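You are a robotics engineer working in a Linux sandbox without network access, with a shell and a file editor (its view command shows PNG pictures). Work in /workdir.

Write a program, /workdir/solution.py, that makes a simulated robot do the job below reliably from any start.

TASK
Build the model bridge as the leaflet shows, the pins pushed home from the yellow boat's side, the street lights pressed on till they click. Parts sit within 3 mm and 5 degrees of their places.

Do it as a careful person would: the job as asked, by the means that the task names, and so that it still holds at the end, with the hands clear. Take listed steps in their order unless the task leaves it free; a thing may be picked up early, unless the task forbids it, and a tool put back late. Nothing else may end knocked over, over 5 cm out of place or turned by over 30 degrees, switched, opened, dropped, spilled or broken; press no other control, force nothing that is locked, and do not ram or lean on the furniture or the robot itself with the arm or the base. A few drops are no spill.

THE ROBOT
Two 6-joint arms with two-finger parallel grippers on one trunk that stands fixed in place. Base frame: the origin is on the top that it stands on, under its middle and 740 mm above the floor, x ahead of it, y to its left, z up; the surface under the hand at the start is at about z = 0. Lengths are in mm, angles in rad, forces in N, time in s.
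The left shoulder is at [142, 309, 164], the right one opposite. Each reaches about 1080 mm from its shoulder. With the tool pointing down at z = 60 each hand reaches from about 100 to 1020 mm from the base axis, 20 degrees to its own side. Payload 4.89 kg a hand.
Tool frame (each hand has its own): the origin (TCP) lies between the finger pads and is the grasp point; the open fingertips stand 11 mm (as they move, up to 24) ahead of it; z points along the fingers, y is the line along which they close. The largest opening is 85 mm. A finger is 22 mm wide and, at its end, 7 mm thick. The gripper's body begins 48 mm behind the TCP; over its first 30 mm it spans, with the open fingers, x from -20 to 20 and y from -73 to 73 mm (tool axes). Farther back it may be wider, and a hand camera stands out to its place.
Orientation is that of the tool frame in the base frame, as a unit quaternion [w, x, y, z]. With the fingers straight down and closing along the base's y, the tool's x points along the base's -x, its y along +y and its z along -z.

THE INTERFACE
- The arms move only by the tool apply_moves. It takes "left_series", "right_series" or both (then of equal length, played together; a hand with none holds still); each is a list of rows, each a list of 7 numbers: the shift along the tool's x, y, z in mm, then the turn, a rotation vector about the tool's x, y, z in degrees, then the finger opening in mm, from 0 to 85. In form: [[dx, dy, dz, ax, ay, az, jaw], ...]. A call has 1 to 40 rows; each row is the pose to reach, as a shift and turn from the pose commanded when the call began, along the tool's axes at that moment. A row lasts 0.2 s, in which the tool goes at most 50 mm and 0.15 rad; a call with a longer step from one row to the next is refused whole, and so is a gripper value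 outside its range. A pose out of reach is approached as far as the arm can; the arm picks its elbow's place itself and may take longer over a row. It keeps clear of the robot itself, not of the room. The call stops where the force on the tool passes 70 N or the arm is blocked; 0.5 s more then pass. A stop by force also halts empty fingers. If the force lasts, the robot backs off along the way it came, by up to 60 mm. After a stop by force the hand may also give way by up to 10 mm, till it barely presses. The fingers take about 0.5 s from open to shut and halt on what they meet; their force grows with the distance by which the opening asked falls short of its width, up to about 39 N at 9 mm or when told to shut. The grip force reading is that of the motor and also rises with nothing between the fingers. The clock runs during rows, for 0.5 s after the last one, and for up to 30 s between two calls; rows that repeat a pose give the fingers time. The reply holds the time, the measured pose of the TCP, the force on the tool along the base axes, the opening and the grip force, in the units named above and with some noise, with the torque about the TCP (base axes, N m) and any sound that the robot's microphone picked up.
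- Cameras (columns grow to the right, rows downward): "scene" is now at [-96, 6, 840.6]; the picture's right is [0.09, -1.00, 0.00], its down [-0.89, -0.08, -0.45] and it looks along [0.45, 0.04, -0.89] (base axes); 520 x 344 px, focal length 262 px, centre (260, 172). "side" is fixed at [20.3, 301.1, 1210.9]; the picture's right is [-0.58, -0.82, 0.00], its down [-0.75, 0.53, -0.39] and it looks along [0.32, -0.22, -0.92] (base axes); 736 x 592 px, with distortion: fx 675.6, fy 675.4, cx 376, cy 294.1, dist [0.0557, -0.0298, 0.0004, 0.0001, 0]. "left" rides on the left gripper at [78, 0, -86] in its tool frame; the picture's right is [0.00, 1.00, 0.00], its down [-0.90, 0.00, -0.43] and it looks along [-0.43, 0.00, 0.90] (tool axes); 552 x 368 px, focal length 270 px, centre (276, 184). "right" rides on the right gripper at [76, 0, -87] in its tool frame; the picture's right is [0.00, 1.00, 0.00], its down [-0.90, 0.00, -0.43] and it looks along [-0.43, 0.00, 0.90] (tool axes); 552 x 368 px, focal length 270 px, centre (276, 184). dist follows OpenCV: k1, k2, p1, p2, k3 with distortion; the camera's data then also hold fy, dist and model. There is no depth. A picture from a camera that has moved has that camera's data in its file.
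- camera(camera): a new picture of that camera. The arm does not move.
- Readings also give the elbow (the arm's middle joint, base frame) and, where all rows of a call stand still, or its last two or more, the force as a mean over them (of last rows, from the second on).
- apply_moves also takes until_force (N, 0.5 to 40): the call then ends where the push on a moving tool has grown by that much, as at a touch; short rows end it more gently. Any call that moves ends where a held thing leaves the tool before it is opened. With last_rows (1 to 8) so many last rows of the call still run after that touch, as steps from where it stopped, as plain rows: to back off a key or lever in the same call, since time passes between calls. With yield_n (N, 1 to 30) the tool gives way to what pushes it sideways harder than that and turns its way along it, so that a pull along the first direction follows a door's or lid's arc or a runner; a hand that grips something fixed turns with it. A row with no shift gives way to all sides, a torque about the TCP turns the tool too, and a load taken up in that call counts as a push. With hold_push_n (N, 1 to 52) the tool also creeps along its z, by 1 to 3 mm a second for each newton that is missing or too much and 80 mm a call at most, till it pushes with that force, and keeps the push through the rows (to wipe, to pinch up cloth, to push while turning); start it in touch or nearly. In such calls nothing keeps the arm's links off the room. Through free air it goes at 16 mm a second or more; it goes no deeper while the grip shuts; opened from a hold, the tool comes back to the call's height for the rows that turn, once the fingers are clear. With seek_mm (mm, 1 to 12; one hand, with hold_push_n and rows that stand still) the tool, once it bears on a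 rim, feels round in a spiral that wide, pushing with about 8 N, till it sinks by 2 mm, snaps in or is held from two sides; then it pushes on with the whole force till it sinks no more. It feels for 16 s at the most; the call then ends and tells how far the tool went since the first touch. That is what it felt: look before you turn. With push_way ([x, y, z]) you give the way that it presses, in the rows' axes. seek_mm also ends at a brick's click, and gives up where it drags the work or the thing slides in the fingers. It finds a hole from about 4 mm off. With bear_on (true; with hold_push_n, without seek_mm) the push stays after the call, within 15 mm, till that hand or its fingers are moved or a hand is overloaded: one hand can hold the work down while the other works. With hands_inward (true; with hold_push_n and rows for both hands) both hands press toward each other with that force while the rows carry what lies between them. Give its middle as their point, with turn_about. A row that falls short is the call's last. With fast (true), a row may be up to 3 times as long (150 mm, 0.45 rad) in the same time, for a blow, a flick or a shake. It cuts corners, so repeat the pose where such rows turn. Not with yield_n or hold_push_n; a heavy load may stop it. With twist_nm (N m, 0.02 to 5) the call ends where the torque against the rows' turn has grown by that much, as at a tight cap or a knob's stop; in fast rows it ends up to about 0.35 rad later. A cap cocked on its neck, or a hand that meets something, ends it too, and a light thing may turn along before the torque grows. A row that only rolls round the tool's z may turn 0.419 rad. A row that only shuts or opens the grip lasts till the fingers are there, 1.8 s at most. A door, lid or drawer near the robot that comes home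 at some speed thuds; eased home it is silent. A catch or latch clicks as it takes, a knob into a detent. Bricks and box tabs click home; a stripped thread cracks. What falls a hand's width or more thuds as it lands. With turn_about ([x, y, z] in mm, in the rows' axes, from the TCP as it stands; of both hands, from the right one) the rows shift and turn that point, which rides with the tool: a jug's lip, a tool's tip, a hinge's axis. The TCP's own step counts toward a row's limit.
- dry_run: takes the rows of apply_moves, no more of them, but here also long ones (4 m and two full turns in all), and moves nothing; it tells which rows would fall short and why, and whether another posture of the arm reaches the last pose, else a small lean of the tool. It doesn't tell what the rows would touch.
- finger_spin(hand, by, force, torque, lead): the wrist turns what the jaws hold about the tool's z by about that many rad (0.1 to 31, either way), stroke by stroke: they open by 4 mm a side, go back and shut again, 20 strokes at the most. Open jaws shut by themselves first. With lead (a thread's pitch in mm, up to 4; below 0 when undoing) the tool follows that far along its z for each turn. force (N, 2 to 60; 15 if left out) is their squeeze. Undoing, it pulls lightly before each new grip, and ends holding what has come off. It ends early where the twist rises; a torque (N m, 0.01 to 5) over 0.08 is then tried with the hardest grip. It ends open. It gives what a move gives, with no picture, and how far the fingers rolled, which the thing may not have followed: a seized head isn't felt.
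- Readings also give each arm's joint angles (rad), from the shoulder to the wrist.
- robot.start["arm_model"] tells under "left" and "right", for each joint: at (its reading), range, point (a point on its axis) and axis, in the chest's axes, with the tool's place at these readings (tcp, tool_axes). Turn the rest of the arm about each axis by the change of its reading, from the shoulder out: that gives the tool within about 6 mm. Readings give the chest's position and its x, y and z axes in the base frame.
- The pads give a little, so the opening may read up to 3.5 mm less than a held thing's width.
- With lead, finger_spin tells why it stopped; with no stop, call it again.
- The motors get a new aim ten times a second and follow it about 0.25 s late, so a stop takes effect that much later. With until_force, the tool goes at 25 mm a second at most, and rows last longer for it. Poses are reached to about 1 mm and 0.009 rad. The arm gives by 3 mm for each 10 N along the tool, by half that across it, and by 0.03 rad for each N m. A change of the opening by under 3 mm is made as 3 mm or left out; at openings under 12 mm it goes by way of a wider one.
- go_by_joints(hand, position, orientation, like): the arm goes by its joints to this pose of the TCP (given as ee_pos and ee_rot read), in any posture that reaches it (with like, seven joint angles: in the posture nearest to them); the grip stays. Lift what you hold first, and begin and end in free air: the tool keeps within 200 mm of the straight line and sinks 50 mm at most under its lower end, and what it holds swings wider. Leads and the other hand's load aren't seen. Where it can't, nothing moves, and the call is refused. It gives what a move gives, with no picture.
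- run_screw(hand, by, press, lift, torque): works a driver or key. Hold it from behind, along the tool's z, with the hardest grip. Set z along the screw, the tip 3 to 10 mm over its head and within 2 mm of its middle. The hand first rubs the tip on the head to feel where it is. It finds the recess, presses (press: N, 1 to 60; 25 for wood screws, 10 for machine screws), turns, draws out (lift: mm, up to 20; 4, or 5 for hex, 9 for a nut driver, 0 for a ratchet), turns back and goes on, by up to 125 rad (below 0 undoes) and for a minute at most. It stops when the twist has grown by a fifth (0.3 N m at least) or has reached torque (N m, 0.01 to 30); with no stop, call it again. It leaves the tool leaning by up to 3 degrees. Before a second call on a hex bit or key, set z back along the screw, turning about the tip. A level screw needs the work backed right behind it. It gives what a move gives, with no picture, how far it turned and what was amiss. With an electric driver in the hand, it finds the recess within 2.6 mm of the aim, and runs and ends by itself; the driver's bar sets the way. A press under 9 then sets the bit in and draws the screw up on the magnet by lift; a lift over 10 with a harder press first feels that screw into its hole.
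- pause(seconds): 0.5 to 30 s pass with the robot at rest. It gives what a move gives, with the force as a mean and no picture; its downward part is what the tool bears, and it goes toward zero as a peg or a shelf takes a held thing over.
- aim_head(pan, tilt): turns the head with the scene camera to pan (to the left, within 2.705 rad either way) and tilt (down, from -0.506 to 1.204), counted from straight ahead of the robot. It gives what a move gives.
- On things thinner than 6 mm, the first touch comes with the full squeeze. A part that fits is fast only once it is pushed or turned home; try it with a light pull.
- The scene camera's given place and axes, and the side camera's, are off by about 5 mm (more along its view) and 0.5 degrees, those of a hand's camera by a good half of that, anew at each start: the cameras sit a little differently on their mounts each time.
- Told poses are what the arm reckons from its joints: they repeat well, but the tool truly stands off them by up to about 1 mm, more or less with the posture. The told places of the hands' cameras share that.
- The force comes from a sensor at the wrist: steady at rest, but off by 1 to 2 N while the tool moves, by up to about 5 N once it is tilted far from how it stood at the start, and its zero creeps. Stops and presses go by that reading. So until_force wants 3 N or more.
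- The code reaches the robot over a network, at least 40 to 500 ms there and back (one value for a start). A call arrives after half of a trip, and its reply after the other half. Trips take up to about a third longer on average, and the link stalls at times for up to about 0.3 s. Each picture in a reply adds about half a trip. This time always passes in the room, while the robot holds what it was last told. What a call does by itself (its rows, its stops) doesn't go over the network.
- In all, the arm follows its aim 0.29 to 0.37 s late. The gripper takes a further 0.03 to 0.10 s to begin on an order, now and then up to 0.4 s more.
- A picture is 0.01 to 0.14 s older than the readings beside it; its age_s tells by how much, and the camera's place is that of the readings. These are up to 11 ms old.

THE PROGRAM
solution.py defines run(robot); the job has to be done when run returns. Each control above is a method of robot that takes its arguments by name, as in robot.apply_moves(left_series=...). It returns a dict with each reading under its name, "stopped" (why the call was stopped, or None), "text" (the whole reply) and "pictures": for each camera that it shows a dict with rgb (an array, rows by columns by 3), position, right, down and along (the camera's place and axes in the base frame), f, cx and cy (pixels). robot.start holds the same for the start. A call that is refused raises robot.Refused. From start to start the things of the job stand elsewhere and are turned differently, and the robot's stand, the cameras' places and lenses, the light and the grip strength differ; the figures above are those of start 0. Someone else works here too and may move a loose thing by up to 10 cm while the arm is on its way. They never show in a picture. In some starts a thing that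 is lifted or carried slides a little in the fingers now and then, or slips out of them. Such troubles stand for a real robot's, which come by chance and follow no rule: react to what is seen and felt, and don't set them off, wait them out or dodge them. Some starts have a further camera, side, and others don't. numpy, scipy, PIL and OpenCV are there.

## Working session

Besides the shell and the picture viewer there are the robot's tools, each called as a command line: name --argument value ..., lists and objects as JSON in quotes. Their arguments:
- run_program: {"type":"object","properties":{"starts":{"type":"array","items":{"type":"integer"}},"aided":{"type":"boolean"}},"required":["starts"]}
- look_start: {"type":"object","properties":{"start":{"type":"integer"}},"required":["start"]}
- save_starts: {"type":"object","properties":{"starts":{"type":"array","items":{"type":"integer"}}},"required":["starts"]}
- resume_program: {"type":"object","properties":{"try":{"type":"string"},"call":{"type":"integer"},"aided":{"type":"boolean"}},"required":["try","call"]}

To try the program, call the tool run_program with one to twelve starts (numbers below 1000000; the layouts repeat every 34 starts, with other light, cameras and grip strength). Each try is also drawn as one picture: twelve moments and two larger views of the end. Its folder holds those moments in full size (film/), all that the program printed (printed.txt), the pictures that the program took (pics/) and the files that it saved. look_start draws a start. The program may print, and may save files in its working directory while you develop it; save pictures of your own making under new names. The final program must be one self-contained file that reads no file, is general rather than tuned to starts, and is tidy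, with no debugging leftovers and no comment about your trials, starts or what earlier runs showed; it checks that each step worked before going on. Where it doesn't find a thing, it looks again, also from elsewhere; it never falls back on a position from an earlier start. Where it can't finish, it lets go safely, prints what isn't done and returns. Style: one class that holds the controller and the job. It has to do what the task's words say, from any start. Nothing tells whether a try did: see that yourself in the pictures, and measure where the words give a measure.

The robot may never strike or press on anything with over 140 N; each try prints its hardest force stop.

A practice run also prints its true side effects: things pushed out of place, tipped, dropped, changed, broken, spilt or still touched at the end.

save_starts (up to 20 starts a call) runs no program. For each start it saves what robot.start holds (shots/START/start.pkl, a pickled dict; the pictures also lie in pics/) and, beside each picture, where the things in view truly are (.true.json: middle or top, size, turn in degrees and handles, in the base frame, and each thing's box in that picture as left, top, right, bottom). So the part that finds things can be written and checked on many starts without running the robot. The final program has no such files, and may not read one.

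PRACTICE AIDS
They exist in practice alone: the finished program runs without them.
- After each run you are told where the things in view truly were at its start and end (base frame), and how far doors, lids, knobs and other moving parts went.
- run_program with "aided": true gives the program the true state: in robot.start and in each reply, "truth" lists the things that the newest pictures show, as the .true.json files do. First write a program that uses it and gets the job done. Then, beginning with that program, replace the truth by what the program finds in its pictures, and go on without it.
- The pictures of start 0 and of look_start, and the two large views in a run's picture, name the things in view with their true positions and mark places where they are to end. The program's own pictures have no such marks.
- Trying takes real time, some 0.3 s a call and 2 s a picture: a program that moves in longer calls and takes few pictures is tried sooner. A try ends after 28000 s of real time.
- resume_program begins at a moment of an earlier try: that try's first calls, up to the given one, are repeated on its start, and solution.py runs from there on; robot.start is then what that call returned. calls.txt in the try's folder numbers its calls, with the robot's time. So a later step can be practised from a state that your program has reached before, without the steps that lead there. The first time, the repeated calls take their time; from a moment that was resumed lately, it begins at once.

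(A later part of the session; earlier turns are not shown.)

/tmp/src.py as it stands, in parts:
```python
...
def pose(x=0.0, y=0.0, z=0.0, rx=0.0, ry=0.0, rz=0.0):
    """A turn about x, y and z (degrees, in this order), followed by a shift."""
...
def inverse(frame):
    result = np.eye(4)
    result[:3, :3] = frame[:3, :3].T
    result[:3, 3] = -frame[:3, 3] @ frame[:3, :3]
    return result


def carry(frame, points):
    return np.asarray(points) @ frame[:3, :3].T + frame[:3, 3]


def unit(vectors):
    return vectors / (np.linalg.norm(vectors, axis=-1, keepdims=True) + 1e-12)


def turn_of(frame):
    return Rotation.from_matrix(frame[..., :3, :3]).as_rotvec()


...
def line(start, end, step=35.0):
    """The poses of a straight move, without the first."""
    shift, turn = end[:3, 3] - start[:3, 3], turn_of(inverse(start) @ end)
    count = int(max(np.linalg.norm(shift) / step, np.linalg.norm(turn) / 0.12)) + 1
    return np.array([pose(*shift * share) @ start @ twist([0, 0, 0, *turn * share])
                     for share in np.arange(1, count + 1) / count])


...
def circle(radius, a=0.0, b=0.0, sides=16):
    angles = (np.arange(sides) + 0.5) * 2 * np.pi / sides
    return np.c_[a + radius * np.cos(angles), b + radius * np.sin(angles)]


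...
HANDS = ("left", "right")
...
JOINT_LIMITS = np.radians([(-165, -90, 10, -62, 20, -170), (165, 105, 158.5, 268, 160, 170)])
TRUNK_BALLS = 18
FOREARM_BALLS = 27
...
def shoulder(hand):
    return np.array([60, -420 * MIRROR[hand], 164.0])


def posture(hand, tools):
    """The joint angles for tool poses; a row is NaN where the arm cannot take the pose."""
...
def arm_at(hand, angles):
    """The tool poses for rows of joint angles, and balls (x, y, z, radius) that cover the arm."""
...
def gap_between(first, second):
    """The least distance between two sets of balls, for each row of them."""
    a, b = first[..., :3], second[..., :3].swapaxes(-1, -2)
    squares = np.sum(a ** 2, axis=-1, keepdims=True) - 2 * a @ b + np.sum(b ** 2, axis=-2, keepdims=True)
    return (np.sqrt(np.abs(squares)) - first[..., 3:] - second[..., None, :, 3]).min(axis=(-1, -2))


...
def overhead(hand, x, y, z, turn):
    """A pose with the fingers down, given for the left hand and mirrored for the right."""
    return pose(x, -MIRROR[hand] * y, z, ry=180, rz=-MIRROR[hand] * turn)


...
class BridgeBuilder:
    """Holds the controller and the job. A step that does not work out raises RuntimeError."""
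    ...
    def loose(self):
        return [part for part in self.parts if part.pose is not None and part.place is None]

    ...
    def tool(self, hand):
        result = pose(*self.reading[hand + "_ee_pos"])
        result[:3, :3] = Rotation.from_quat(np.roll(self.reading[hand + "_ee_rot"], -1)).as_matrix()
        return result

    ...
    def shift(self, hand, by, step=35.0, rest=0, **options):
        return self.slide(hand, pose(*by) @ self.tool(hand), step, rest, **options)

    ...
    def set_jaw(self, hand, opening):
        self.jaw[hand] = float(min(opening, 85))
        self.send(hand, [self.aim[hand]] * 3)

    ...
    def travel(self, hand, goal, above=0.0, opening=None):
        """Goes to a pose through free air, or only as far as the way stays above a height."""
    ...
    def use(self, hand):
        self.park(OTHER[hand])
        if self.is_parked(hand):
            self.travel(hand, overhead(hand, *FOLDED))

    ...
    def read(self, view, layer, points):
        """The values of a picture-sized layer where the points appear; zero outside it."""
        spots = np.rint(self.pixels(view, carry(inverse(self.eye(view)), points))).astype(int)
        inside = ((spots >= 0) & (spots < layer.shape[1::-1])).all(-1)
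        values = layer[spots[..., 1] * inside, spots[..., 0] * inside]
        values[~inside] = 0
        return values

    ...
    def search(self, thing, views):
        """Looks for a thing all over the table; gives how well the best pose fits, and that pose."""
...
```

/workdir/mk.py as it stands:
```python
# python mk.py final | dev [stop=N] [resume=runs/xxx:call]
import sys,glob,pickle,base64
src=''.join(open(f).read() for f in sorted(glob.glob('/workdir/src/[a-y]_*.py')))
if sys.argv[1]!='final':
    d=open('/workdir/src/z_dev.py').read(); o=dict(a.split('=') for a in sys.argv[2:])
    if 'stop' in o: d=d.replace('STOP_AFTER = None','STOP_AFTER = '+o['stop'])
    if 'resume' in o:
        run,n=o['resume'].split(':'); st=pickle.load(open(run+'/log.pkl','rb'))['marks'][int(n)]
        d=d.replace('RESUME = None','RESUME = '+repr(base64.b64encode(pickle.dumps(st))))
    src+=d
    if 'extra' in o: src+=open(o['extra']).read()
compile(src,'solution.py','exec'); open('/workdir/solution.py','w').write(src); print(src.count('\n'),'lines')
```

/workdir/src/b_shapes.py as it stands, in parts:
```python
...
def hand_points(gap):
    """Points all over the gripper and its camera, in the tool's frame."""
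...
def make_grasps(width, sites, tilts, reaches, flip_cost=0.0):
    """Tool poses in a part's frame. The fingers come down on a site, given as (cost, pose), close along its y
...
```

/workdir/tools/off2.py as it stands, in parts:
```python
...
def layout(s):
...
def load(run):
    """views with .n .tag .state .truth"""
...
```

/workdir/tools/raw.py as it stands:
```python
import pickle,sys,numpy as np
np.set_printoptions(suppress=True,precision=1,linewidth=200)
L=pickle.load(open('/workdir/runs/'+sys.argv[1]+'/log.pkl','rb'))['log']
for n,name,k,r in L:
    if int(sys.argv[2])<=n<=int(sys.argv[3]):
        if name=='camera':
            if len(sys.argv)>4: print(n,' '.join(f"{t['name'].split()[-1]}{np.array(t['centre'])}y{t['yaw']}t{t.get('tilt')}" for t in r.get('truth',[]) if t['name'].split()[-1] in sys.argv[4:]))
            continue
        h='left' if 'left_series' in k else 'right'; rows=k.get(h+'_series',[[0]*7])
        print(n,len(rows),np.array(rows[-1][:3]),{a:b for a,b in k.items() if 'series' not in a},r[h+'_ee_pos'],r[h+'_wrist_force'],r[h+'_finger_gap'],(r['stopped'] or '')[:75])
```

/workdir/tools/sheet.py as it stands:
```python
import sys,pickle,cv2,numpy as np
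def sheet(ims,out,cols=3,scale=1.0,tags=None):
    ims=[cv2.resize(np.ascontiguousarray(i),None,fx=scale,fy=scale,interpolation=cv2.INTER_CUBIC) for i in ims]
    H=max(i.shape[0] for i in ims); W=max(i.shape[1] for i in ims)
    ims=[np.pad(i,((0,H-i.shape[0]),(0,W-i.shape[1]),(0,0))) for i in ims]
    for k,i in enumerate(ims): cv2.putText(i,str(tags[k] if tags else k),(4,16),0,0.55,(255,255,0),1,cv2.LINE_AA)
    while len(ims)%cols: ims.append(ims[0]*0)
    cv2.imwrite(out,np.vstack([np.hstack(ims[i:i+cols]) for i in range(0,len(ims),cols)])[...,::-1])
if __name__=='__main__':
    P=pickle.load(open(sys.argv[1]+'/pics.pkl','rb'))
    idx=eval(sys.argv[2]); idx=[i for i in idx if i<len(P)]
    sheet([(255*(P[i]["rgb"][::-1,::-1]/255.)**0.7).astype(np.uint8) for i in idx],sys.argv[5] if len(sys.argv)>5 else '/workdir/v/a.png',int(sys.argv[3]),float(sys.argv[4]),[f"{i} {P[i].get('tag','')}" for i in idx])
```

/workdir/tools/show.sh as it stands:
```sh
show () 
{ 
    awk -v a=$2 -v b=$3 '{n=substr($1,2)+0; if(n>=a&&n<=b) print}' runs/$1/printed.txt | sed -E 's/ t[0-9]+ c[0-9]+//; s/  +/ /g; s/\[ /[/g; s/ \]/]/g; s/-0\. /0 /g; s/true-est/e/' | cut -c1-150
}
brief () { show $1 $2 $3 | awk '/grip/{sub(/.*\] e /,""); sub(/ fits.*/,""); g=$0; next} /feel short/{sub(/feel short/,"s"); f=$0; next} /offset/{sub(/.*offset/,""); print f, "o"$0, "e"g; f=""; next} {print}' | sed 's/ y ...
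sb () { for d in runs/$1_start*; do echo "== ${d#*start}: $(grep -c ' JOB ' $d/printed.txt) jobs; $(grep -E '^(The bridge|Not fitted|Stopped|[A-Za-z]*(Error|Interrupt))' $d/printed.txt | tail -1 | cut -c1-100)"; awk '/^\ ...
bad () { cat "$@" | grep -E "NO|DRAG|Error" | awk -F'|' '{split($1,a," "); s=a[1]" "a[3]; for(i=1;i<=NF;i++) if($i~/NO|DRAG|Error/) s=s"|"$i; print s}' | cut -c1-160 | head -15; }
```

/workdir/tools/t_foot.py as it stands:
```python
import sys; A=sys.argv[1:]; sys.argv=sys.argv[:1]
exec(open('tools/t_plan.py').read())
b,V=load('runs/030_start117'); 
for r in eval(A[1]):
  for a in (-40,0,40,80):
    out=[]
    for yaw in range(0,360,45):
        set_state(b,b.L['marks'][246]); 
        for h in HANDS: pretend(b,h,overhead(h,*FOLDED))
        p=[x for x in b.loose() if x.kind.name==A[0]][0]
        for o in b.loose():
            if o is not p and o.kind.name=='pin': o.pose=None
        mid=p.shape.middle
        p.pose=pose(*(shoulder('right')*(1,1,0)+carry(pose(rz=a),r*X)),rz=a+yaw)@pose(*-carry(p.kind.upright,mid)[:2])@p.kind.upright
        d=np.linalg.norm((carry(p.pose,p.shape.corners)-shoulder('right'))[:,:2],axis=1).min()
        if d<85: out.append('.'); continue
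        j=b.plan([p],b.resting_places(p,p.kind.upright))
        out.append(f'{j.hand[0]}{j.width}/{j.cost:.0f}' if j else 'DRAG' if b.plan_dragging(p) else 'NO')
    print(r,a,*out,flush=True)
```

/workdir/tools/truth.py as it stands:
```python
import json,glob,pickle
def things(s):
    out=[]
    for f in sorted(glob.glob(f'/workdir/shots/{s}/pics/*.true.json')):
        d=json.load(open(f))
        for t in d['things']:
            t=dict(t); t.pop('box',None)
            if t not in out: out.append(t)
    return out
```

resume_program --try "030_start117" --call 246 --aided true

```text
start 117: the program ran to its end; ended at 680 s after 36 calls; force stops 0; side effects: none; picture: runs/031_start117/film.png
truly, at the start (base frame, mm): grey pier middle [111.0, 173.0, 24.0], turned -34.0 degrees; grey pier middle [371.0, 509.0, 24.0], turned 97.0 degrees; black road deck middle [472.0, 42.0, 9.0], turned -92.0 degrees; red truss middle [510.0, 344.0, 52.0], turned -96.0 degrees; red truss middle [463.0, 349.0, 52.0], turned -96.0 degrees; yellow-headed pin middle [530.0, -356.0, 7.0], turned 76.0 degrees; yellow-headed pin middle [183.0, -386.0, 7.0], turned -156.0 degrees; yellow-headed pin middle [581.0, -466.0, 7.0], turned 176.0 degrees; white cross brace middle [653.0, -290.0, 9.0], turned -38.0 degrees; white cross brace middle [162.0, -57.0, 9.0], turned -6.0 degrees; white cross brace middle [411.0, -299.0, 9.0], turned -53.0 degrees; black ramp middle [451.0, -146.0, 22.0], turned -90.0 degrees; black ramp middle [539.0, -141.0, 22.0], turned -87.0 degrees; green street light middle [354.0, 357.0, 44.0], turned 61.0 degrees; green street light middle [278.0, 399.0, 44.0], turned 114.0 degrees; green street light middle [290.0, -420.0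, 44.0], turned 125.0 degrees
truly, at the end (base frame, mm): grey pier middle [315.0, 110.0, 40.0], turned 90.0 degrees; grey pier middle [316.0, -80.0, 40.0], turned 90.0 degrees; black road deck middle [316.0, 15.0, 51.0], turned -90.0 degrees; red truss middle [287.0, 15.0, 80.0], turned 90.0 degrees; red truss middle [346.0, 15.0, 80.0], turned 90.0 degrees; yellow-headed pin middle [309.0, 15.0, 51.0], turned -90.0 degrees; yellow-headed pin middle [183.0, -386.0, 7.0], turned -156.0 degrees; yellow-headed pin middle [310.0, -31.0, 51.0], turned -90.0 degrees; white cross brace middle [653.0, -290.0, 9.0], turned -38.0 degrees; white cross brace middle [162.0, -57.0, 9.0], turned -6.0 degrees; white cross brace middle [411.0, -299.0, 9.0], turned -53.0 degrees; black ramp middle [451.0, -146.0, 22.0], turned -90.0 degrees; black ramp middle [539.0, -141.0, 22.0], turned -87.0 degrees; green street light middle [354.0, 357.0, 44.0], turned 61.0 degrees; green street light middle [278.0, 399.0, 44.0], turned 114.0 degrees; green street light middle [290.0, -420.0, 44.0], turned 125.0 degrees
```

```bash
cd /workdir && source tools/show.sh; cut -c1-250 runs/031_start117/printed.txt | head -20; python tools/raw.py 031_start117 1 20 pin | cut -c1-260 | head -30
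```

```text
[0 t0 c12] JOB pin right from [ 172.1 -362.2    8.9][  0.    4.1 -68.2] to table[ 617.1 -462.9    8.9][ 0.   4.1 45. ] grasp [-23.3   5.5  20.5][157.4 -47.7  17.1] room 2.0
   ! 7 ["right hand out of reach, approached as far as the arm can: row 8 (row 8: the arm would meet the robot's body; short by 6.0 mm and 0.0 rad)"]
Setback: the right arm did not get where it was sent.
[7 t586 c13]   FIND AGAIN [('pin', array([ 173. , -362.6,    8.9]))]
[16 t613 c21]   search pin 0.52 [ 172.6 -362.7    8.9][  0.    4.1 -66.3]
[17 t623 c31] JOB pin right from [ 172.6 -362.7    8.9][  0.    4.1 -66.3] to table[ 617.1 -462.9    8.9][ 0.   4.1 45. ] grasp [-23.3   5.5  20.5][157.4 -47.7  17.1] room 1.0
   ! 27 ["right hand out of reach, approached as far as the arm can: row 8 (row 8: the arm would meet the robot's body; short by 5.0 mm and 0.0 rad)"]
Setback: the right arm did not get where it was sent.
[27 t654 c32]   FIND AGAIN [('pin', array([ 173. , -362.8,    8.9]))]
[36 t679 c40]   search pin 0.55 [ 172.5 -362.7    8.9][ -0.    4.1 -67.4]
Traceback (most recent call last):
  File "solution.py", line 1870, in run
    try: b.build()
         ~~~~~~~^^
  File "solution.py", line 1758, in build
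    self.fit_everything()
    ~~~~~~~~~~~~~~~~~~~^^
  File "solution.py", line 1746, in fit_everything
    self.work_on(kind)
    ~~~~~~~~~~~~^^^^^^
1 1 [0. 0. 0.] {} [239.9, 15.5, 127.3] [-0.1, -0.1, 0.7] 34.5 
2 18 [-13.8 249.1 -30.4] {} [218.6, -233.9, 150.9] [-2.2, 2.6, 1.4] 27.5 
3 pin[309.  15.  51.]y-90.0t2 pin[ 183. -386.    7.]y-156.0t4 pin[310. -31.  51.]y-90.0t0
4 15 [-74.1  56.6  87.2] {} [165.1, -307.2, 61.4] [-1.4, 3.8, 0.7] 27.5 
5 pin[309.  15.  51.]y-90.0t2 pin[ 183. -386.    7.]y-156.0t4 pin[310. -31.  51.]y-90.0t0
6 3 [-0.6  2.2 10.2] {} [164.1, -315.2, 54.9] [-2.0, 4.0, 0.6] 27.5 
7 8 [-0.1 -0.2 35.1] {'until_force': 7} [167.9, -336.0, 34.9] [-2.2, 3.7, 0.5] 27.5 
8 24 [  14.4  -32.3 -154.9] {} [181.0, -218.9, 141.5] [-1.8, 3.0, -0.8] 27.5 
9 24 [ -14.  -218.1  -18.2] {} [345.1, -335.5, 227.1] [-0.7, 2.3, -1.2] 27.5 
10 13 [ 33.9 -61.6 -17.3] {} [303.3, -276.7, 236.6] [-0.3, 1.5, -1.2] 27.5 
11 3 [0. 0. 0.] {} [303.4, -276.7, 236.5] [-0.3, 1.4, -0.9] 85.3 
12 pin[309.  15.  51.]y-90.0t2 pin[ 183. -386.    7.]y-156.0t4 pin[310. -31.  51.]y-90.0t0
13 18 [ -70.5 -134.6   32.5] {} [168.6, -199.4, 237.3] [-0.6, 2.2, 0.1] 85.3 
14 pin[309.  15.  51.]y-90.0t2 pin[ 183. -386.    7.]y-156.0t4 pin[310. -31.  51.]y-90.0t0
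15 18 [ -69.4 -133.6   32.9] {} [35.5, -276.2, 237.1] [-1.0, 1.3, 1.4] 85.3 
16 pin[309.  15.  51.]y-90.0t2 pin[ 183. -386.    7.]y-156.0t4 pin[310. -31.  51.]y-90.0t0
17 1 [0 0 0] {'seconds': 0.5} [35.5, -276.2, 237.1] [-0.9, 1.3, 1.6] 85.3 
18 1 [0. 0. 0.] {} [35.5, -276.2, 237.1] [-0.8, 1.4, 1.4] 85.3 
19 24 [-10.8 126.9  77.1] {} [135.4, -187.0, 172.2] [-1.3, 4.1, -0.2] 26.7 
20 4 [ -7.8 -11.7  -0.1] {} [147.0, -183.2, 166.2] [-1.8, 4.7, -0.5] 26.7 
```

```bash
cd /workdir && ls tools; cat tools/t_body.py; cat tools/x_body.py 2>/dev/null || ls tools/x_*
```

```text
ba.py
cam.py
ed.py
exbase.py
fitmodel.py
fitprint.py
fitself.py
grips.py
kin.py
mkscenery.py
off.py
off2.py
p_drop.py
pecks.py
pics.py
plan_all.sh
raw.py
sheet.py
show.sh
t_bias.py
t_body.py
t_cal.py
t_drop.py
t_fall.py
t_find.py
t_fit.py
t_foot.py
t_graph.py
t_keep.py
t_keep2.py
t_leaf.py
t_moved.py
t_overlap.py
t_pick.py
t_pin.py
t_plan.py
t_print.py
t_self.py
t_show.py
t_sits.py
t_survey.py
tips.py
truth.py
why.py
x_drop.py
x_keep.py
x_keep2.py
x_pull.py
exec(open('/workdir/tools/off2.py').read())
import re
def T(r,h):
    m=pose(*r[h+'_ee_pos']); m[:3,:3]=Rotation.from_quat(np.roll(r[h+'_ee_rot'],-1)).as_matrix(); return m
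R=[]
for run in sorted(glob.glob('runs/'+sys.argv[1]+'*')):
    try: L=pickle.load(open(f'{run}/log.pkl','rb'))['log']
    except Exception: continue
    prev=None
    for i,name,k,r in L:
        if name!='apply_moves': continue
        if prev is not None:
            h='left' if 'left_series' in k else 'right'; rows=np.array(k[h+'_series'])
            tools=np.array([T(prev,h)@twist([*x[:3],*np.radians(x[3:6])]) for x in rows])
            bad=[int(x)-1 for x in re.findall(r"row (\d+): the arm would meet",r['text'])]
            JOINT_LIMITS[1,2]=np.radians(175)
            a=posture(h,tools); B=arm_at(h,a)[1]
            P=hand_points(round(rows[0,6]))[::3]; P=np.insert(P@tools[:,:3,:3].swapaxes(1,2)+tools[:,None,:3,3],3,0,axis=2)
            G=np.c_[gap_between(P,B[:,:FOREARM_BALLS]),gap_between(P,HEAD_POST),gap_between(B[:,FOREARM_BALLS:],B[:,:TRUNK_BALLS]),gap_between(B,HEAD_POST),gap_between(P,B[:,27:30])]
            for j in range(len(rows)):
                if j in bad: print(run[5:],i,j,h,tools[j,:3,3].round(),np.degrees(a[j]).round(),G[j].round())
                elif 'out of reach' not in r['text']: R.append([*G[j],*np.degrees(a[j])])
        prev=r
R=np.array(R); print(len(R),np.nanpercentile(R,[0,0.01,0.1,1,99.9,100],axis=0).round())
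np.save('/tmp/R.npy',R)
tools/x_drop.py
tools/x_keep.py
tools/x_keep2.py
tools/x_pull.py
```

```bash
cd /workdir && cat tools/x_keep2.py; cat tools/t_keep2.py; ls runs/*/keep* runs/*/*.pkl | grep -v log.pkl | grep -v pics.pkl | tail
```

```text
def run(robot):
    b = BridgeBuilder(robot); R = np.random.default_rng(1); out = []
    for hand in HANDS: b.shift(hand, max(0, 360 - b.tool(hand)[2, 3]) * Z)
    b.use('left'); b.travel('left', overhead('left', 400, 100, 300, 0))
    while len(out) < 500:
        y = R.uniform(-220, 200); z = R.uniform(50, 480); tilt = R.choice([0, R.uniform(0, 58), R.uniform(30, 58)])
        O = pose(rz=R.uniform(-120, 120)) @ pose(ry=180 - tilt) @ pose(rz=R.uniform(0, 360))
        T = np.array([pose(x, y, z) @ O for x in [400, 340, *range(280, -130, -12)]])
        ok = np.cumprod(~np.isnan(posture('left', T)[:, 0])) > 0; T = T[ok]
        if len(T) < 12: continue
        steps = inverse(b.aim['left']) @ T
        rows = np.c_[steps[:, :3, 3], np.degrees(turn_of(steps)), np.full(len(T), 85)]
        try: r = robot.dry_run(left_series=rows.tolist())
        except robot.Refused as e: print(e); break
        out.append((T, 85, r['text']))
    pickle.dump(out, open('keep.pkl', 'wb')); print(' ' * 2500)
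exec(open('/workdir/tools/off2.py').read())
import re
D=[]
for T,gap,txt in pickle.load(open('runs/028_start0/keep.pkl','rb')):
    m=re.search(r"\(row (\d+): the arm would meet the robot's body; short by ([\d.]+)",txt)
    if m and int(m[1])>3 and float(m[2])<18:
        i=int(m[1])-1; T=pose(float(m[2]))@T[i]; a=posture('left',T[None])
        if not np.isnan(a).any(): D.append((T,a[0],np.vstack([np.c_[carry(T,hand_points(85)[::2]),np.zeros(len(hand_points(85)[::2]))],arm_at('left',a)[1][0]])))
if __name__=='__main__':
  print(len(D)); A=np.vstack([d[2] for d in D]); ims=[]
  for y in (-60,0,60):
    im=np.full((760,400),255,np.uint8)
    for x,yy,z,r in A[abs(A[:,1]-y)<A[:,3]+25]:
        cv2.circle(im,(int(x+200),int(750-z)),int(np.sqrt((r+25)**2-(yy-y)**2)),170,-1)
    for x,yy,z,r in HEAD_POST: cv2.circle(im,(int(x+200),int(750-z)),int(r),0,1)
    cv2.line(im,(200,0),(200,760),0); [cv2.putText(im,str(z),(350,750-z),0,.4,0) for z in range(0,750,100)]; ims.append(im)
  cv2.imwrite('/tmp/o.png',cv2.resize(np.hstack(ims),None,fx=.75,fy=.75,interpolation=cv2.INTER_AREA))
  g=np.array([gap_between(d[2],HEAD_POST) for d in D]); print(np.percentile(g,[0,10,25,50,75,90,100]))
runs/022_start26/cal.pkl
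runs/022_start28/cal.pkl
runs/022_start29/cal.pkl
runs/022_start30/cal.pkl
runs/022_start32/cal.pkl
runs/022_start33/cal.pkl
runs/025_start0/keep.pkl
runs/025_start0/keep.pkl
runs/028_start0/keep.pkl
runs/028_start0/keep.pkl
```

```bash
cd /workdir && cat tools/x_keep.py; cat tools/t_keep.py; export OMP_NUM_THREADS=1; python tools/t_body.py 031
```

```text
import re
def run(robot):
    b = BridgeBuilder(robot); R = np.random.default_rng(1); out = []
    for hand in HANDS: b.shift(hand, max(0, 360 - b.tool(hand)[2, 3]) * Z)
    b.use('left'); b.travel('left', overhead('left', 400, 420, 300, 0))
    while len(out) < 420:
        az = R.uniform(-110, 70); z = R.choice([R.uniform(15, 40), R.uniform(15, 200)]); tilt = R.choice([0, R.uniform(0, 58), R.uniform(30, 58)]); gap = R.choice([20, 20, 60])
        O = pose(rz=az + R.uniform(-90, 90)) @ pose(ry=180 + tilt) @ pose(rz=R.choice([0, 180, R.uniform(0, 360)]))
        T = np.array([pose(60 + r * np.cos(np.radians(az)), 420 + r * np.sin(np.radians(az)), z) @ O for r in [260, 230, *range(210, 74, -4)]])
        ok = ~np.isnan(posture('left', T)[:, 0]); T = T[ok]
        if len(T) < 12 or not ok[-8]: continue
        T = np.concatenate([[pose(z=150) @ T[0]], T])
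        steps = inverse(b.aim['left']) @ T
        rows = np.c_[steps[:, :3, 3], np.degrees(turn_of(steps)), np.full(len(T), gap)]
        try: r = robot.dry_run(left_series=rows.tolist())
        except robot.Refused as e: print(e); break
        out.append((T, gap, r['text']))
        if len(out) < 3: print(r['text'][:600])
    pickle.dump(out, open('keep.pkl', 'wb'))
exec(open('/workdir/tools/off2.py').read())
import re
D=[]
for T,gap,txt in pickle.load(open('runs/025_start0/keep.pkl','rb')):
    m=re.search(r"\(row (\d+): the arm would meet the robot's body; short by ([\d.]+)",txt)
    if m and int(m[1])>4:
        i=int(m[1])-1; out=unit((T[i,:3,3]-shoulder('left'))*(1,1,0)); D.append((pose(*out*float(m[2]))@T[i],gap,float(m[2])))
if __name__=='__main__':
  print(len(D),np.percentile([d[2] for d in D],[0,50,90,100]))
  im=np.full((700,900,3),255,np.uint8)
  for T,gap,_ in D:
    p=carry(T,hand_points(gap))-shoulder('left')*(1,1,0); r=np.hypot(p[:,0],p[:,1]); own=hand_points(gap)
    for a,z,o in zip(r,p[:,2],own):
        if a<200 and 0<z<340: im[int(690-2*z),int(a*2)]=(0,0,0) if o[0]<34 and o[0]>-38 else (0,0,255)
    r=np.linalg.norm((T[:3,3]-shoulder('left'))[:2]); tilt=np.degrees(np.arccos(-T[2,2]))
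    cv2.circle(im,(int(450+2*r),int(690-2*T[2,3])),2,(int(255-4*tilt),0,int(4*tilt)),-1)
  for x in range(0,201,50): cv2.line(im,(2*x,690),(2*x,699),0); cv2.line(im,(450+2*x,690),(450+2*x,699),0)
  for z in range(0,340,50): cv2.putText(im,str(z),(0,690-2*z),0,.4,0)
  cv2.imwrite('/tmp/o.png',im)
031_start117 7 7 right [ 169. -341.   31.] [ 43.  -7. 157. 120. 129. -67.] [ 25. 193.  45. 148.  28.]
031_start117 27 7 right [ 169. -341.   31.] [ 43.  -7. 157. 120. 129. -67.] [ 25. 193.  45. 148.  28.]
273 [[  27.   83.   51.   42.   28.   -4.  -47.  117.   71.   92. -153.]
 [  27.   83.   51.   42.   28.   -4.  -47.  117.   71.   92. -153.]
 [  27.   83.   51.   45.   28.   -4.  -47.  117.   71.   92. -151.]
 [  28.   88.   52.   59.   28.   -2.  -47.  117.   71.   94. -142.]
 [ 109.  468.  242.  208.   84.   84.    3.  156.  146.  130.  162.]
 [ 109.  468.  242.  208.   84.   84.    4.  156.  147.  130.  162.]]
```

```bash
cd /workdir && cat > tools/x_keep3.py <<'E'

def run(robot):
    b = BridgeBuilder(robot); R = np.random.default_rng(1); out = []
    for hand in HANDS: b.shift(hand, max(0, 360 - b.tool(hand)[2, 3]) * Z)
    b.use('right'); b.travel('right', overhead('right', 400, 420, 300, 0))
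    for gap in (17, 27):
        b.set_jaw('right', gap); n = 0
        while n < 350:
            az = R.uniform(-50, 100); tilt = R.choice([0, 30, 40, 50, 55, 60]) * R.choice([-1, 1]); roll = R.choice([0, 15, 15, 25]); skew = R.choice([R.uniform(-25, 25), R.uniform(-90, 90)])
            g = make_grasps(gap - 9, [(0, pose(0, 0, 8, rz=az + 90 + skew) @ pose(rx=roll))], (tilt,), (4,))[R.integers(2)].frame
            T = np.array([pose(60 + r * np.cos(np.radians(az)), -420 + r * np.sin(np.radians(az))) @ g for r in [260, 230, *range(210, 74, -4)]])
            JOINT_LIMITS[1, 2] = np.radians(166)
            ok = np.cumprod(~np.isnan(posture('right', T)[:, 0])) > 0; T = T[ok]
            if len(T) < 18: continue
            T = np.concatenate([[pose(z=150) @ T[0]], T])
            steps = inverse(b.aim['right']) @ T
            rows = np.c_[steps[:, :3, 3], np.degrees(turn_of(steps)), np.full(len(T), gap)]
            try: r = robot.dry_run(right_series=rows.tolist())
            except robot.Refused as e: print(e); break
            out.append((T, gap, r['text'], (az, tilt, roll, skew))); n += 1
    pickle.dump(out, open('keep.pkl', 'wb')); print(' ' * 2500)
E
python mk.py dev extra=tools/x_keep3.py
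```

```text
1895 lines
```

run_program --starts '[0]' --aided true

```text
start 0: the program ran to its end; ended at 172 s after 708 calls; force stops 0; side effects: none; picture: runs/032_start0/film.png
truly, at the start (base frame, mm): grey pier middle [172.0, 295.0, 24.0], turned -173.0 degrees; grey pier middle [357.0, 526.0, 24.0], turned -116.0 degrees; black road deck middle [453.0, 53.0, 9.0], turned -94.0 degrees; red truss middle [495.0, 338.0, 52.0], turned -92.0 degrees; red truss middle [447.0, 340.0, 52.0], turned -92.0 degrees; yellow-headed pin middle [157.0, -111.0, 7.0], turned 54.0 degrees; yellow-headed pin middle [404.0, -292.0, 7.0], turned -163.0 degrees; yellow-headed pin middle [329.0, -449.0, 7.0], turned -136.0 degrees; white cross brace middle [135.0, -220.0, 9.0], turned -120.0 degrees; white cross brace middle [496.0, -334.0, 9.0], turned 12.0 degrees; white cross brace middle [619.0, -453.0, 9.0], turned 155.0 degrees; black ramp middle [450.0, -166.0, 22.0], turned -105.0 degrees; black ramp middle [625.0, -274.0, 22.0], turned -10.0 degrees; green street light middle [357.0, 345.0, 44.0], turned 75.0 degrees; green street light middle [294.0, 319.0, 44.0], turned 50.0 degrees; green street light middle [448.0, -461.0, 44.0], turned 72.0 degrees
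truly, at the end (base frame, mm): grey pier middle [172.0, 295.0, 24.0], turned -173.0 degrees; grey pier middle [357.0, 526.0, 24.0], turned -116.0 degrees; black road deck middle [453.0, 53.0, 9.0], turned -94.0 degrees; red truss middle [495.0, 338.0, 52.0], turned -92.0 degrees; red truss middle [447.0, 340.0, 52.0], turned -92.0 degrees; yellow-headed pin middle [157.0, -111.0, 7.0], turned 54.0 degrees; yellow-headed pin middle [404.0, -292.0, 7.0], turned -163.0 degrees; yellow-headed pin middle [329.0, -449.0, 7.0], turned -136.0 degrees; white cross brace middle [135.0, -220.0, 9.0], turned -120.0 degrees; white cross brace middle [496.0, -334.0, 9.0], turned 12.0 degrees; white cross brace middle [619.0, -453.0, 9.0], turned 155.0 degrees; black ramp middle [450.0, -166.0, 22.0], turned -105.0 degrees; black ramp middle [625.0, -274.0, 22.0], turned -10.0 degrees; green street light middle [357.0, 345.0, 44.0], turned 75.0 degrees; green street light middle [294.0, 319.0, 44.0], turned 50.0 degrees; green street light middle [448.0, -461.0, 44.0], turned 72.0 degrees
```

```bash
cd /workdir && export OMP_NUM_THREADS=1; cat > tools/t_keep3.py <<'E'
exec(open('/workdir/tools/off2.py').read())
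import re,collections
JOINT_LIMITS[1,2]=np.radians(170)
D=[];C=collections.Counter()
for T,gap,txt,par in pickle.load(open('runs/032_start0/keep.pkl','rb')):
    m=re.search(r"\(row (\d+): ([^;]*); short by ([\d.]+)",txt)
    C[m and m[2]]+=1
    if m and int(m[1])>4 and 'body' in m[2] and float(m[3])<9:
        i=int(m[1])-1; out=unit((T[i-1]-T[i])[:3,3]); t=pose(*out*float(m[3]))@T[i]
        a=posture('right',t[None]); B=arm_at('right',a)[1][0]; P=np.c_[carry(t,hand_points(gap)),np.zeros(len(hand_points(gap)))]
        d=np.linalg.norm(P[:,None,:3]-B[None,:FOREARM_BALLS,:3],axis=2)-B[:FOREARM_BALLS,3]; k,j=np.unravel_index(d.argmin(),d.shape)
        few=np.r_[P[:16],P[16::4]]
        D.append(Record(T=t,gap=gap,par=par,r=210-4*(i-3)+float(m[3]),a=np.degrees(a[0]),g=d.min(),gf=gap_between(few,B[:FOREARM_BALLS]),pt=hand_points(gap)[k],ball=j,g2=gap_between(B[FOREARM_BALLS:],B[:TRUNK_BALLS]),B=B))
if __name__=='__main__':
  print(C,len(D))
  M=np.array([[d.g,d.gf,d.g2,d.a[2]] for d in D]); print(np.percentile(M,[0,5,25,50,75,95,100],axis=0).round(1))
  E=[d for d in D if d.a[2]<158.5]; M=np.array([[d.g,d.gf,d.g2,d.a[2]] for d in E]); print(len(E),np.percentile(M,[0,5,25,50,75,95,100],axis=0).round(1))
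  for d in sorted(E,key=lambda d:d.g)[::12]: print(np.round(d.par),d.gap,'r',d.r,'g',d.g.round(),d.gf.round(),d.pt.round(),d.ball,d.a[2].round())
E
python tools/t_keep3.py
```

```text
Counter({"the arm would meet the robot's body": 682, 'joint 6 at its end (1 is at the shoulder)': 14, None: 2, "the arm can't take that pose from this posture": 2}) 579
[[-11.7  -3.2  27.6 141.5]
 [  2.7   3.9  31.7 145. ]
 [ 14.1  18.5  34.8 150.3]
 [ 21.6  23.8  63.1 154. ]
 [ 27.2  29.1  85.9 158.9]
 [ 57.7  58.2 118.5 159. ]
 [ 79.7  83.4 139.6 159.2]]
401 [[-11.7  -0.4  36.9 141.5]
 [  2.3   3.5  44.6 144.3]
 [  7.8  17.2  61.6 148.8]
 [ 18.1  21.8  76.1 151.9]
 [ 23.4  24.9  93.  154.3]
 [ 27.2  28.8 121.4 157.4]
 [ 28.6  33.  139.6 158.5]]
[36. 30.  0. 88.] 27 r 111.0 g -12.0 -0.0 [104.  17. -80.] 6 157.0
[ 12.  55.  15. -15.] 27 r 177.0 g 2.0 2.0 [104. -17. -80.] 8 152.0
[92. 30.  0. 19.] 17 r 197.0 g 3.0 18.0 [104. -17. -80.] 8 153.0
[-30.  50.  15.   2.] 17 r 150.0 g 3.0 23.0 [104. -17. -80.] 8 150.0
[44. 30. 15. 53.] 27 r 129.0 g 4.0 4.0 [104. -17. -80.] 7 153.0
[48. 40. 15. 11.] 27 r 151.0 g 4.0 4.0 [104. -17. -80.] 8 150.0
[53. 55. 25. -7.] 27 r 133.0 g 4.0 4.0 [104. -17. -80.] 8 150.0
[90. 60. 25. -4.] 17 r 121.0 g 6.0 24.0 [104. -17. -80.] 8 149.0
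[ 36. -55.  15.   2.] 27 r 131.0 g 7.0 18.0 [ 104.   17. -120.] 26 155.0
[  0. -60.   0. -60.] 17 r 82.0 g 9.0 9.0 [-11. -16.  24.] 0 147.0
[-32.  60.  15.  12.] 17 r 109.0 g 12.0 21.0 [104.   3. -80.] 8 148.0
[ -8. -55.  15.  -7.] 17 r 114.0 g 13.0 13.0 [ 104.   17. -120.] 26 153.0
[-47.  50.  15. -20.] 27 r 182.0 g 15.0 15.0 [-58.  17. -83.] 8 154.0
[ 22.  40.  15. -17.] 27 r 177.0 g 16.0 16.0 [-58.  17. -83.] 8 155.0
[-18.  55.  25. -22.] 17 r 152.0 g 16.0 22.0 [-58.  17. -83.] 8 153.0
[-43. -50.  15. -39.] 27 r 102.0 g 17.0 17.0 [11. 20. 24.] 0 150.0
[ -3.  60.  25. -22.] 27 r 146.0 g 17.0 17.0 [-58.  17. -83.] 8 152.0
[ 43.  30.  25. -15.] 27 r 141.0 g 18.0 19.0 [-11.  66. -68.] 7 155.0
[  4. -40.  15. -16.] 17 r 110.0 g 19.0 19.0 [-11. -39. -23.] 0 157.0
[ 63. -40.  15. -11.] 17 r 114.0 g 20.0 22.0 [ 11.  39. -23.] 0 158.0
[71. 55.  0. 51.] 27 r 101.0 g 20.0 20.0 [ 11. -20.  24.] 0 147.0
[  0. -50.  15. -12.] 17 r 110.0 g 21.0 21.0 [-11. -39. -23.] 0 155.0
[  3. -55.  25.   6.] 27 r 122.0 g 21.0 22.0 [ 11. -44. -23.] 0 154.0
[-43.  55.  15.  -5.] 27 r 133.0 g 22.0 22.0 [-58.  17. -83.] 8 152.0
[ 10.  40.  25. -23.] 27 r 170.0 g 23.0 30.0 [-11.  66. -68.] 7 153.0
[10. 55. 25. 75.] 27 r 98.0 g 23.0 23.0 [-11.  20.  24.] 0 143.0
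[ -6. -40.  15. -13.] 27 r 121.0 g 24.0 26.0 [ 11.  44. -23.] 0 157.0
[-11. -50.  25. -76.] 27 r 101.0 g 24.0 24.0 [11. 20. 24.] 0 145.0
[-13. -60.  15. -14.] 17 r 111.0 g 25.0 29.0 [ -8. -22.  18.] 0 149.0
[ 73.  30.  15. -27.] 17 r 210.0 g 26.0 26.0 [ 11. -65. -71.] 8 156.0
[ 44. -40.  25.  -0.] 17 r 118.0 g 26.0 27.0 [ -3.  39. -23.] 0 156.0
[62. 50. 15. 22.] 27 r 118.0 g 27.0 30.0 [-8. 27. 18.] 0 149.0
[ 37. -30.  25.  -7.] 17 r 117.0 g 27.0 29.0 [ 11.  39. -23.] 0 157.0
[ 82. -60.  25.  -1.] 17 r 115.0 g 28.0 28.0 [  3. -39. -23.] 0 150.0
```

```bash
cd /workdir && export OMP_NUM_THREADS=1; cat > /tmp/k.py <<'E'
__name__='x'
exec(open('/workdir/tools/t_keep3.py').read())
im=np.full((620,700,3),255,np.uint8); k=4
for d in D:
    own=hand_points(d.gap); p=carry(d.T,own)-shoulder('right')*(1,1,0); r=np.hypot(p[:,0],p[:,1])
    for a,z,o in zip(r,p[:,2],own):
        if a<170 and z<150 and o[0]<60: im[int(610-k*z),int(a*k)]=(255,0,0) if o[2]>5 else (0,150,0) if o[2]>-35 else (0,0,0)
for x,y,z,r in D[0].B[:6]: cv2.circle(im,(0,int(610-k*z)),int(k*(r+25)),(0,0,255),1)
for x in range(0,171,10): cv2.line(im,(k*x,610),(k*x,619 if x%50==0 else 614),0)
for z in range(0,150,20): cv2.putText(im,str(z),(0,610-k*z),0,.4,0)
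cv2.imwrite('/tmp/o.png',im)
E
python /tmp/k.py
```

```text
Traceback (most recent call last):
  File "/tmp/k.py", line 7, in <module>
    if a<170 and z<150 and o[0]<60: im[int(610-k*z),int(a*k)]=(255,0,0) if o[2]>5 else (0,150,0) if o[2]>-35 else (0,0,0)
                                    ~~^^^^^^^^^^^^^^^^^^^^^^^
IndexError: index 625 is out of bounds for axis 0 with size 620
```

View /tmp/o.png

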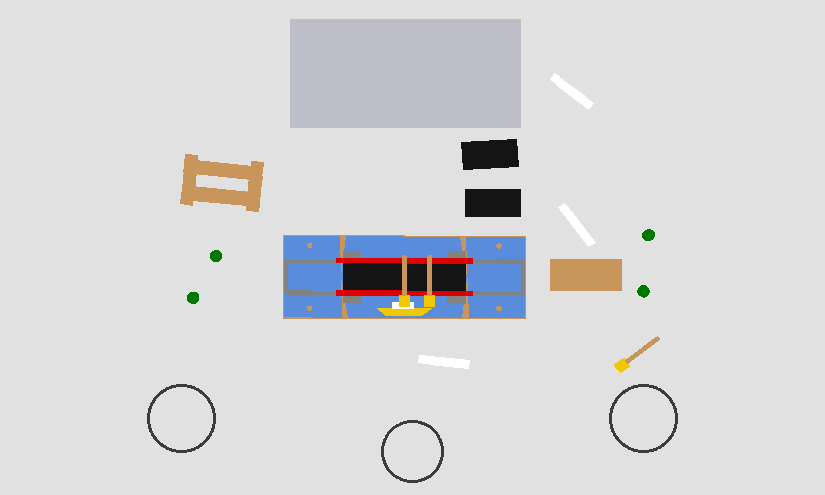

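```bash
cd /workdir && export OMP_NUM_THREADS=1; sed -i 's/a<170 and z<150/a<170 and 0<z<150/' /tmp/k.py; python /tmp/k.py
```

```text
(no output)
```

View /tmp/o.png

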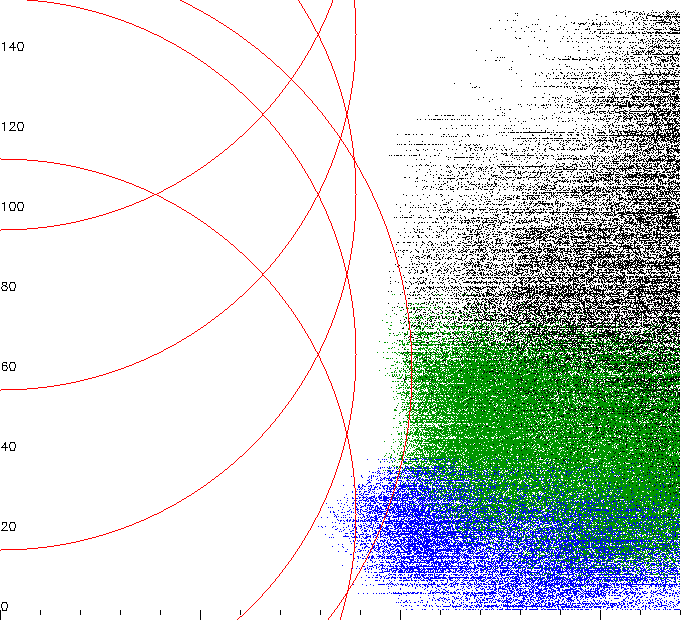

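```bash
cd /workdir && export OMP_NUM_THREADS=1; sed -i 's|{j.width}/{j.cost:.0f}|{j.width}/{j.room:.0f}|' tools/t_foot.py; (timeout 500 python tools/t_foot.py brace '(120,135,150)' > /tmp/a.txt; timeout 500 python tools/t_foot.py 'street light' '(110,125,140)' | cut -c1-40 >> /tmp/a.txt) & timeout 500 python tools/t_foot.py ramp '(135,150,165)'; wait; cat /tmp/a.txt; python - <<'E'
exec(open('tools/off2.py').read())
R=[]
for s in range(34):
    b=layout(s)
    for p in b.loose():
        pts=carry(p.pose,np.vstack([p.shape.corners,p.shape.skin[:,:3]]))
        R.append((min(np.linalg.norm((pts-shoulder(h))[:,:2],axis=1).min() for h in HANDS),min(np.linalg.norm((carry(p.pose,p.shape.middle)-shoulder(h))[:2]) for h in HANDS),s,p.kind.name))
print([(round(a),round(m),s,n) for a,m,s,n in sorted(R)[:16]])
E
```

```text
135 -40 NO . r50/30 . NO . r50/11 .
135 0 NO . r50/11 . DRAG . l50/2 .
135 40 DRAG . l50/20 . DRAG . r50/18 .
135 80 DRAG . l50/20 . DRAG . l50/10 .
150 -40 NO r50/8 r50/11 r50/22 NO r50/12 r50/11 r50/10
150 0 DRAG l50/10 l50/15 l50/10 r50/4 l50/7 r50/10 l50/9
150 40 DRAG l50/12 l50/15 l50/12 r50/4 l50/10 l50/20 r50/10
150 80 l50/7 l50/12 l50/15 l50/12 r50/4 l50/10 l50/20 l50/10
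165 -40 l50/7 r50/9 r50/10 r50/22 l50/8 r50/14 r50/11 r50/20
165 0 l50/3 l50/7 r50/8 l50/5 l50/8 l50/7 l50/10 l50/9
165 40 l50/7 l50/12 r50/20 l50/25 l50/8 l50/15 l50/30 l50/16
165 80 l50/7 l50/25 l50/25 l50/25 l50/8 l50/15 l50/30 l50/16
120 -40 . r14/10 NO r14/10 . r14/10 NO r14/10
120 0 . l14/8 NO r14/4 . l14/8 NO r14/4
120 40 . l14/10 NO l14/10 . l14/10 NO l14/10
120 80 . l14/10 l14/3 l14/10 . l14/10 l14/3 l14/10
135 -40 r14/10 r14/10 r14/2 r14/10 r14/10 r14/10 r14/2 r14/10
135 0 r14/7 l14/10 r14/5 l14/9 r14/7 l14/10 r14/5 l14/9
135 40 l14/10 l14/10 r14/5 l14/10 l14/10 l14/10 r14/5 l14/10
135 80 l14/10 l14/10 l14/6 l14/10 l14/10 l14/10 l14/6 l14/10
150 -40 r14/10 r14/10 l14/2 r14/8 r14/10 r14/10 l14/2 r14/8
150 0 l14/9 l14/9 l14/8 l14/10 l14/9 l14/9 l14/8 l14/10
150 40 l14/10 l14/10 l14/8 l14/10 l14/10 l14/10 l14/8 l14/10
150 80 l14/10 l14/10 l14/8 l14/10 l14/10 l14/10 l14/8 l14/10
110 -40 r21/4 r21/1 r21/4 r21/1 r21/4 r2
110 0 NO r21/1 NO r21/1 NO r21/1 NO r21/
110 40 r21/4 r21/1 r21/4 r21/1 r21/4 r21
110 80 r21/4 r21/1 r21/4 r21/1 r21/4 r21
125 -40 r21/8 r21/8 r21/8 r21/8 r21/8 r2
125 0 r21/8 r21/5 r21/8 r21/5 r21/8 r21/
125 40 r21/8 r21/8 r21/8 r21/8 r21/8 r21
125 80 r21/8 r21/8 r21/8 r21/8 r21/8 r21
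140 -40 r21/8 r21/8 r21/8 r21/8 r21/8 r2
140 0 r21/7 r21/6 r21/7 r21/6 r21/7 r21/
140 40 r21/8 r21/8 r21/8 r21/8 r21/8 r21
140 80 r21/8 r21/8 r21/8 r21/8 r21/8 r21
[(89, 128, 2, 'pin'), (95, 140, 21, 'pier'), (95, 144, 22, 'pier'), (100, 111, 25, 'street light'), (103, 139, 17, 'pin'), (105, 134, 22, 'pin'), (105, 155, 24, 'pier'), (106, 152, 5, 'pin'), (107, 137, 30, 'pin'), (108, 152, 28, 'pier'), (108, 153, 13, 'pin'), (108, 157, 11, 'pier'), (109, 150, 13, 'pin'), (109, 153, 33, 'pin'), (112, 145, 30, 'pier'), (114, 131, 7, 'pier')]
```

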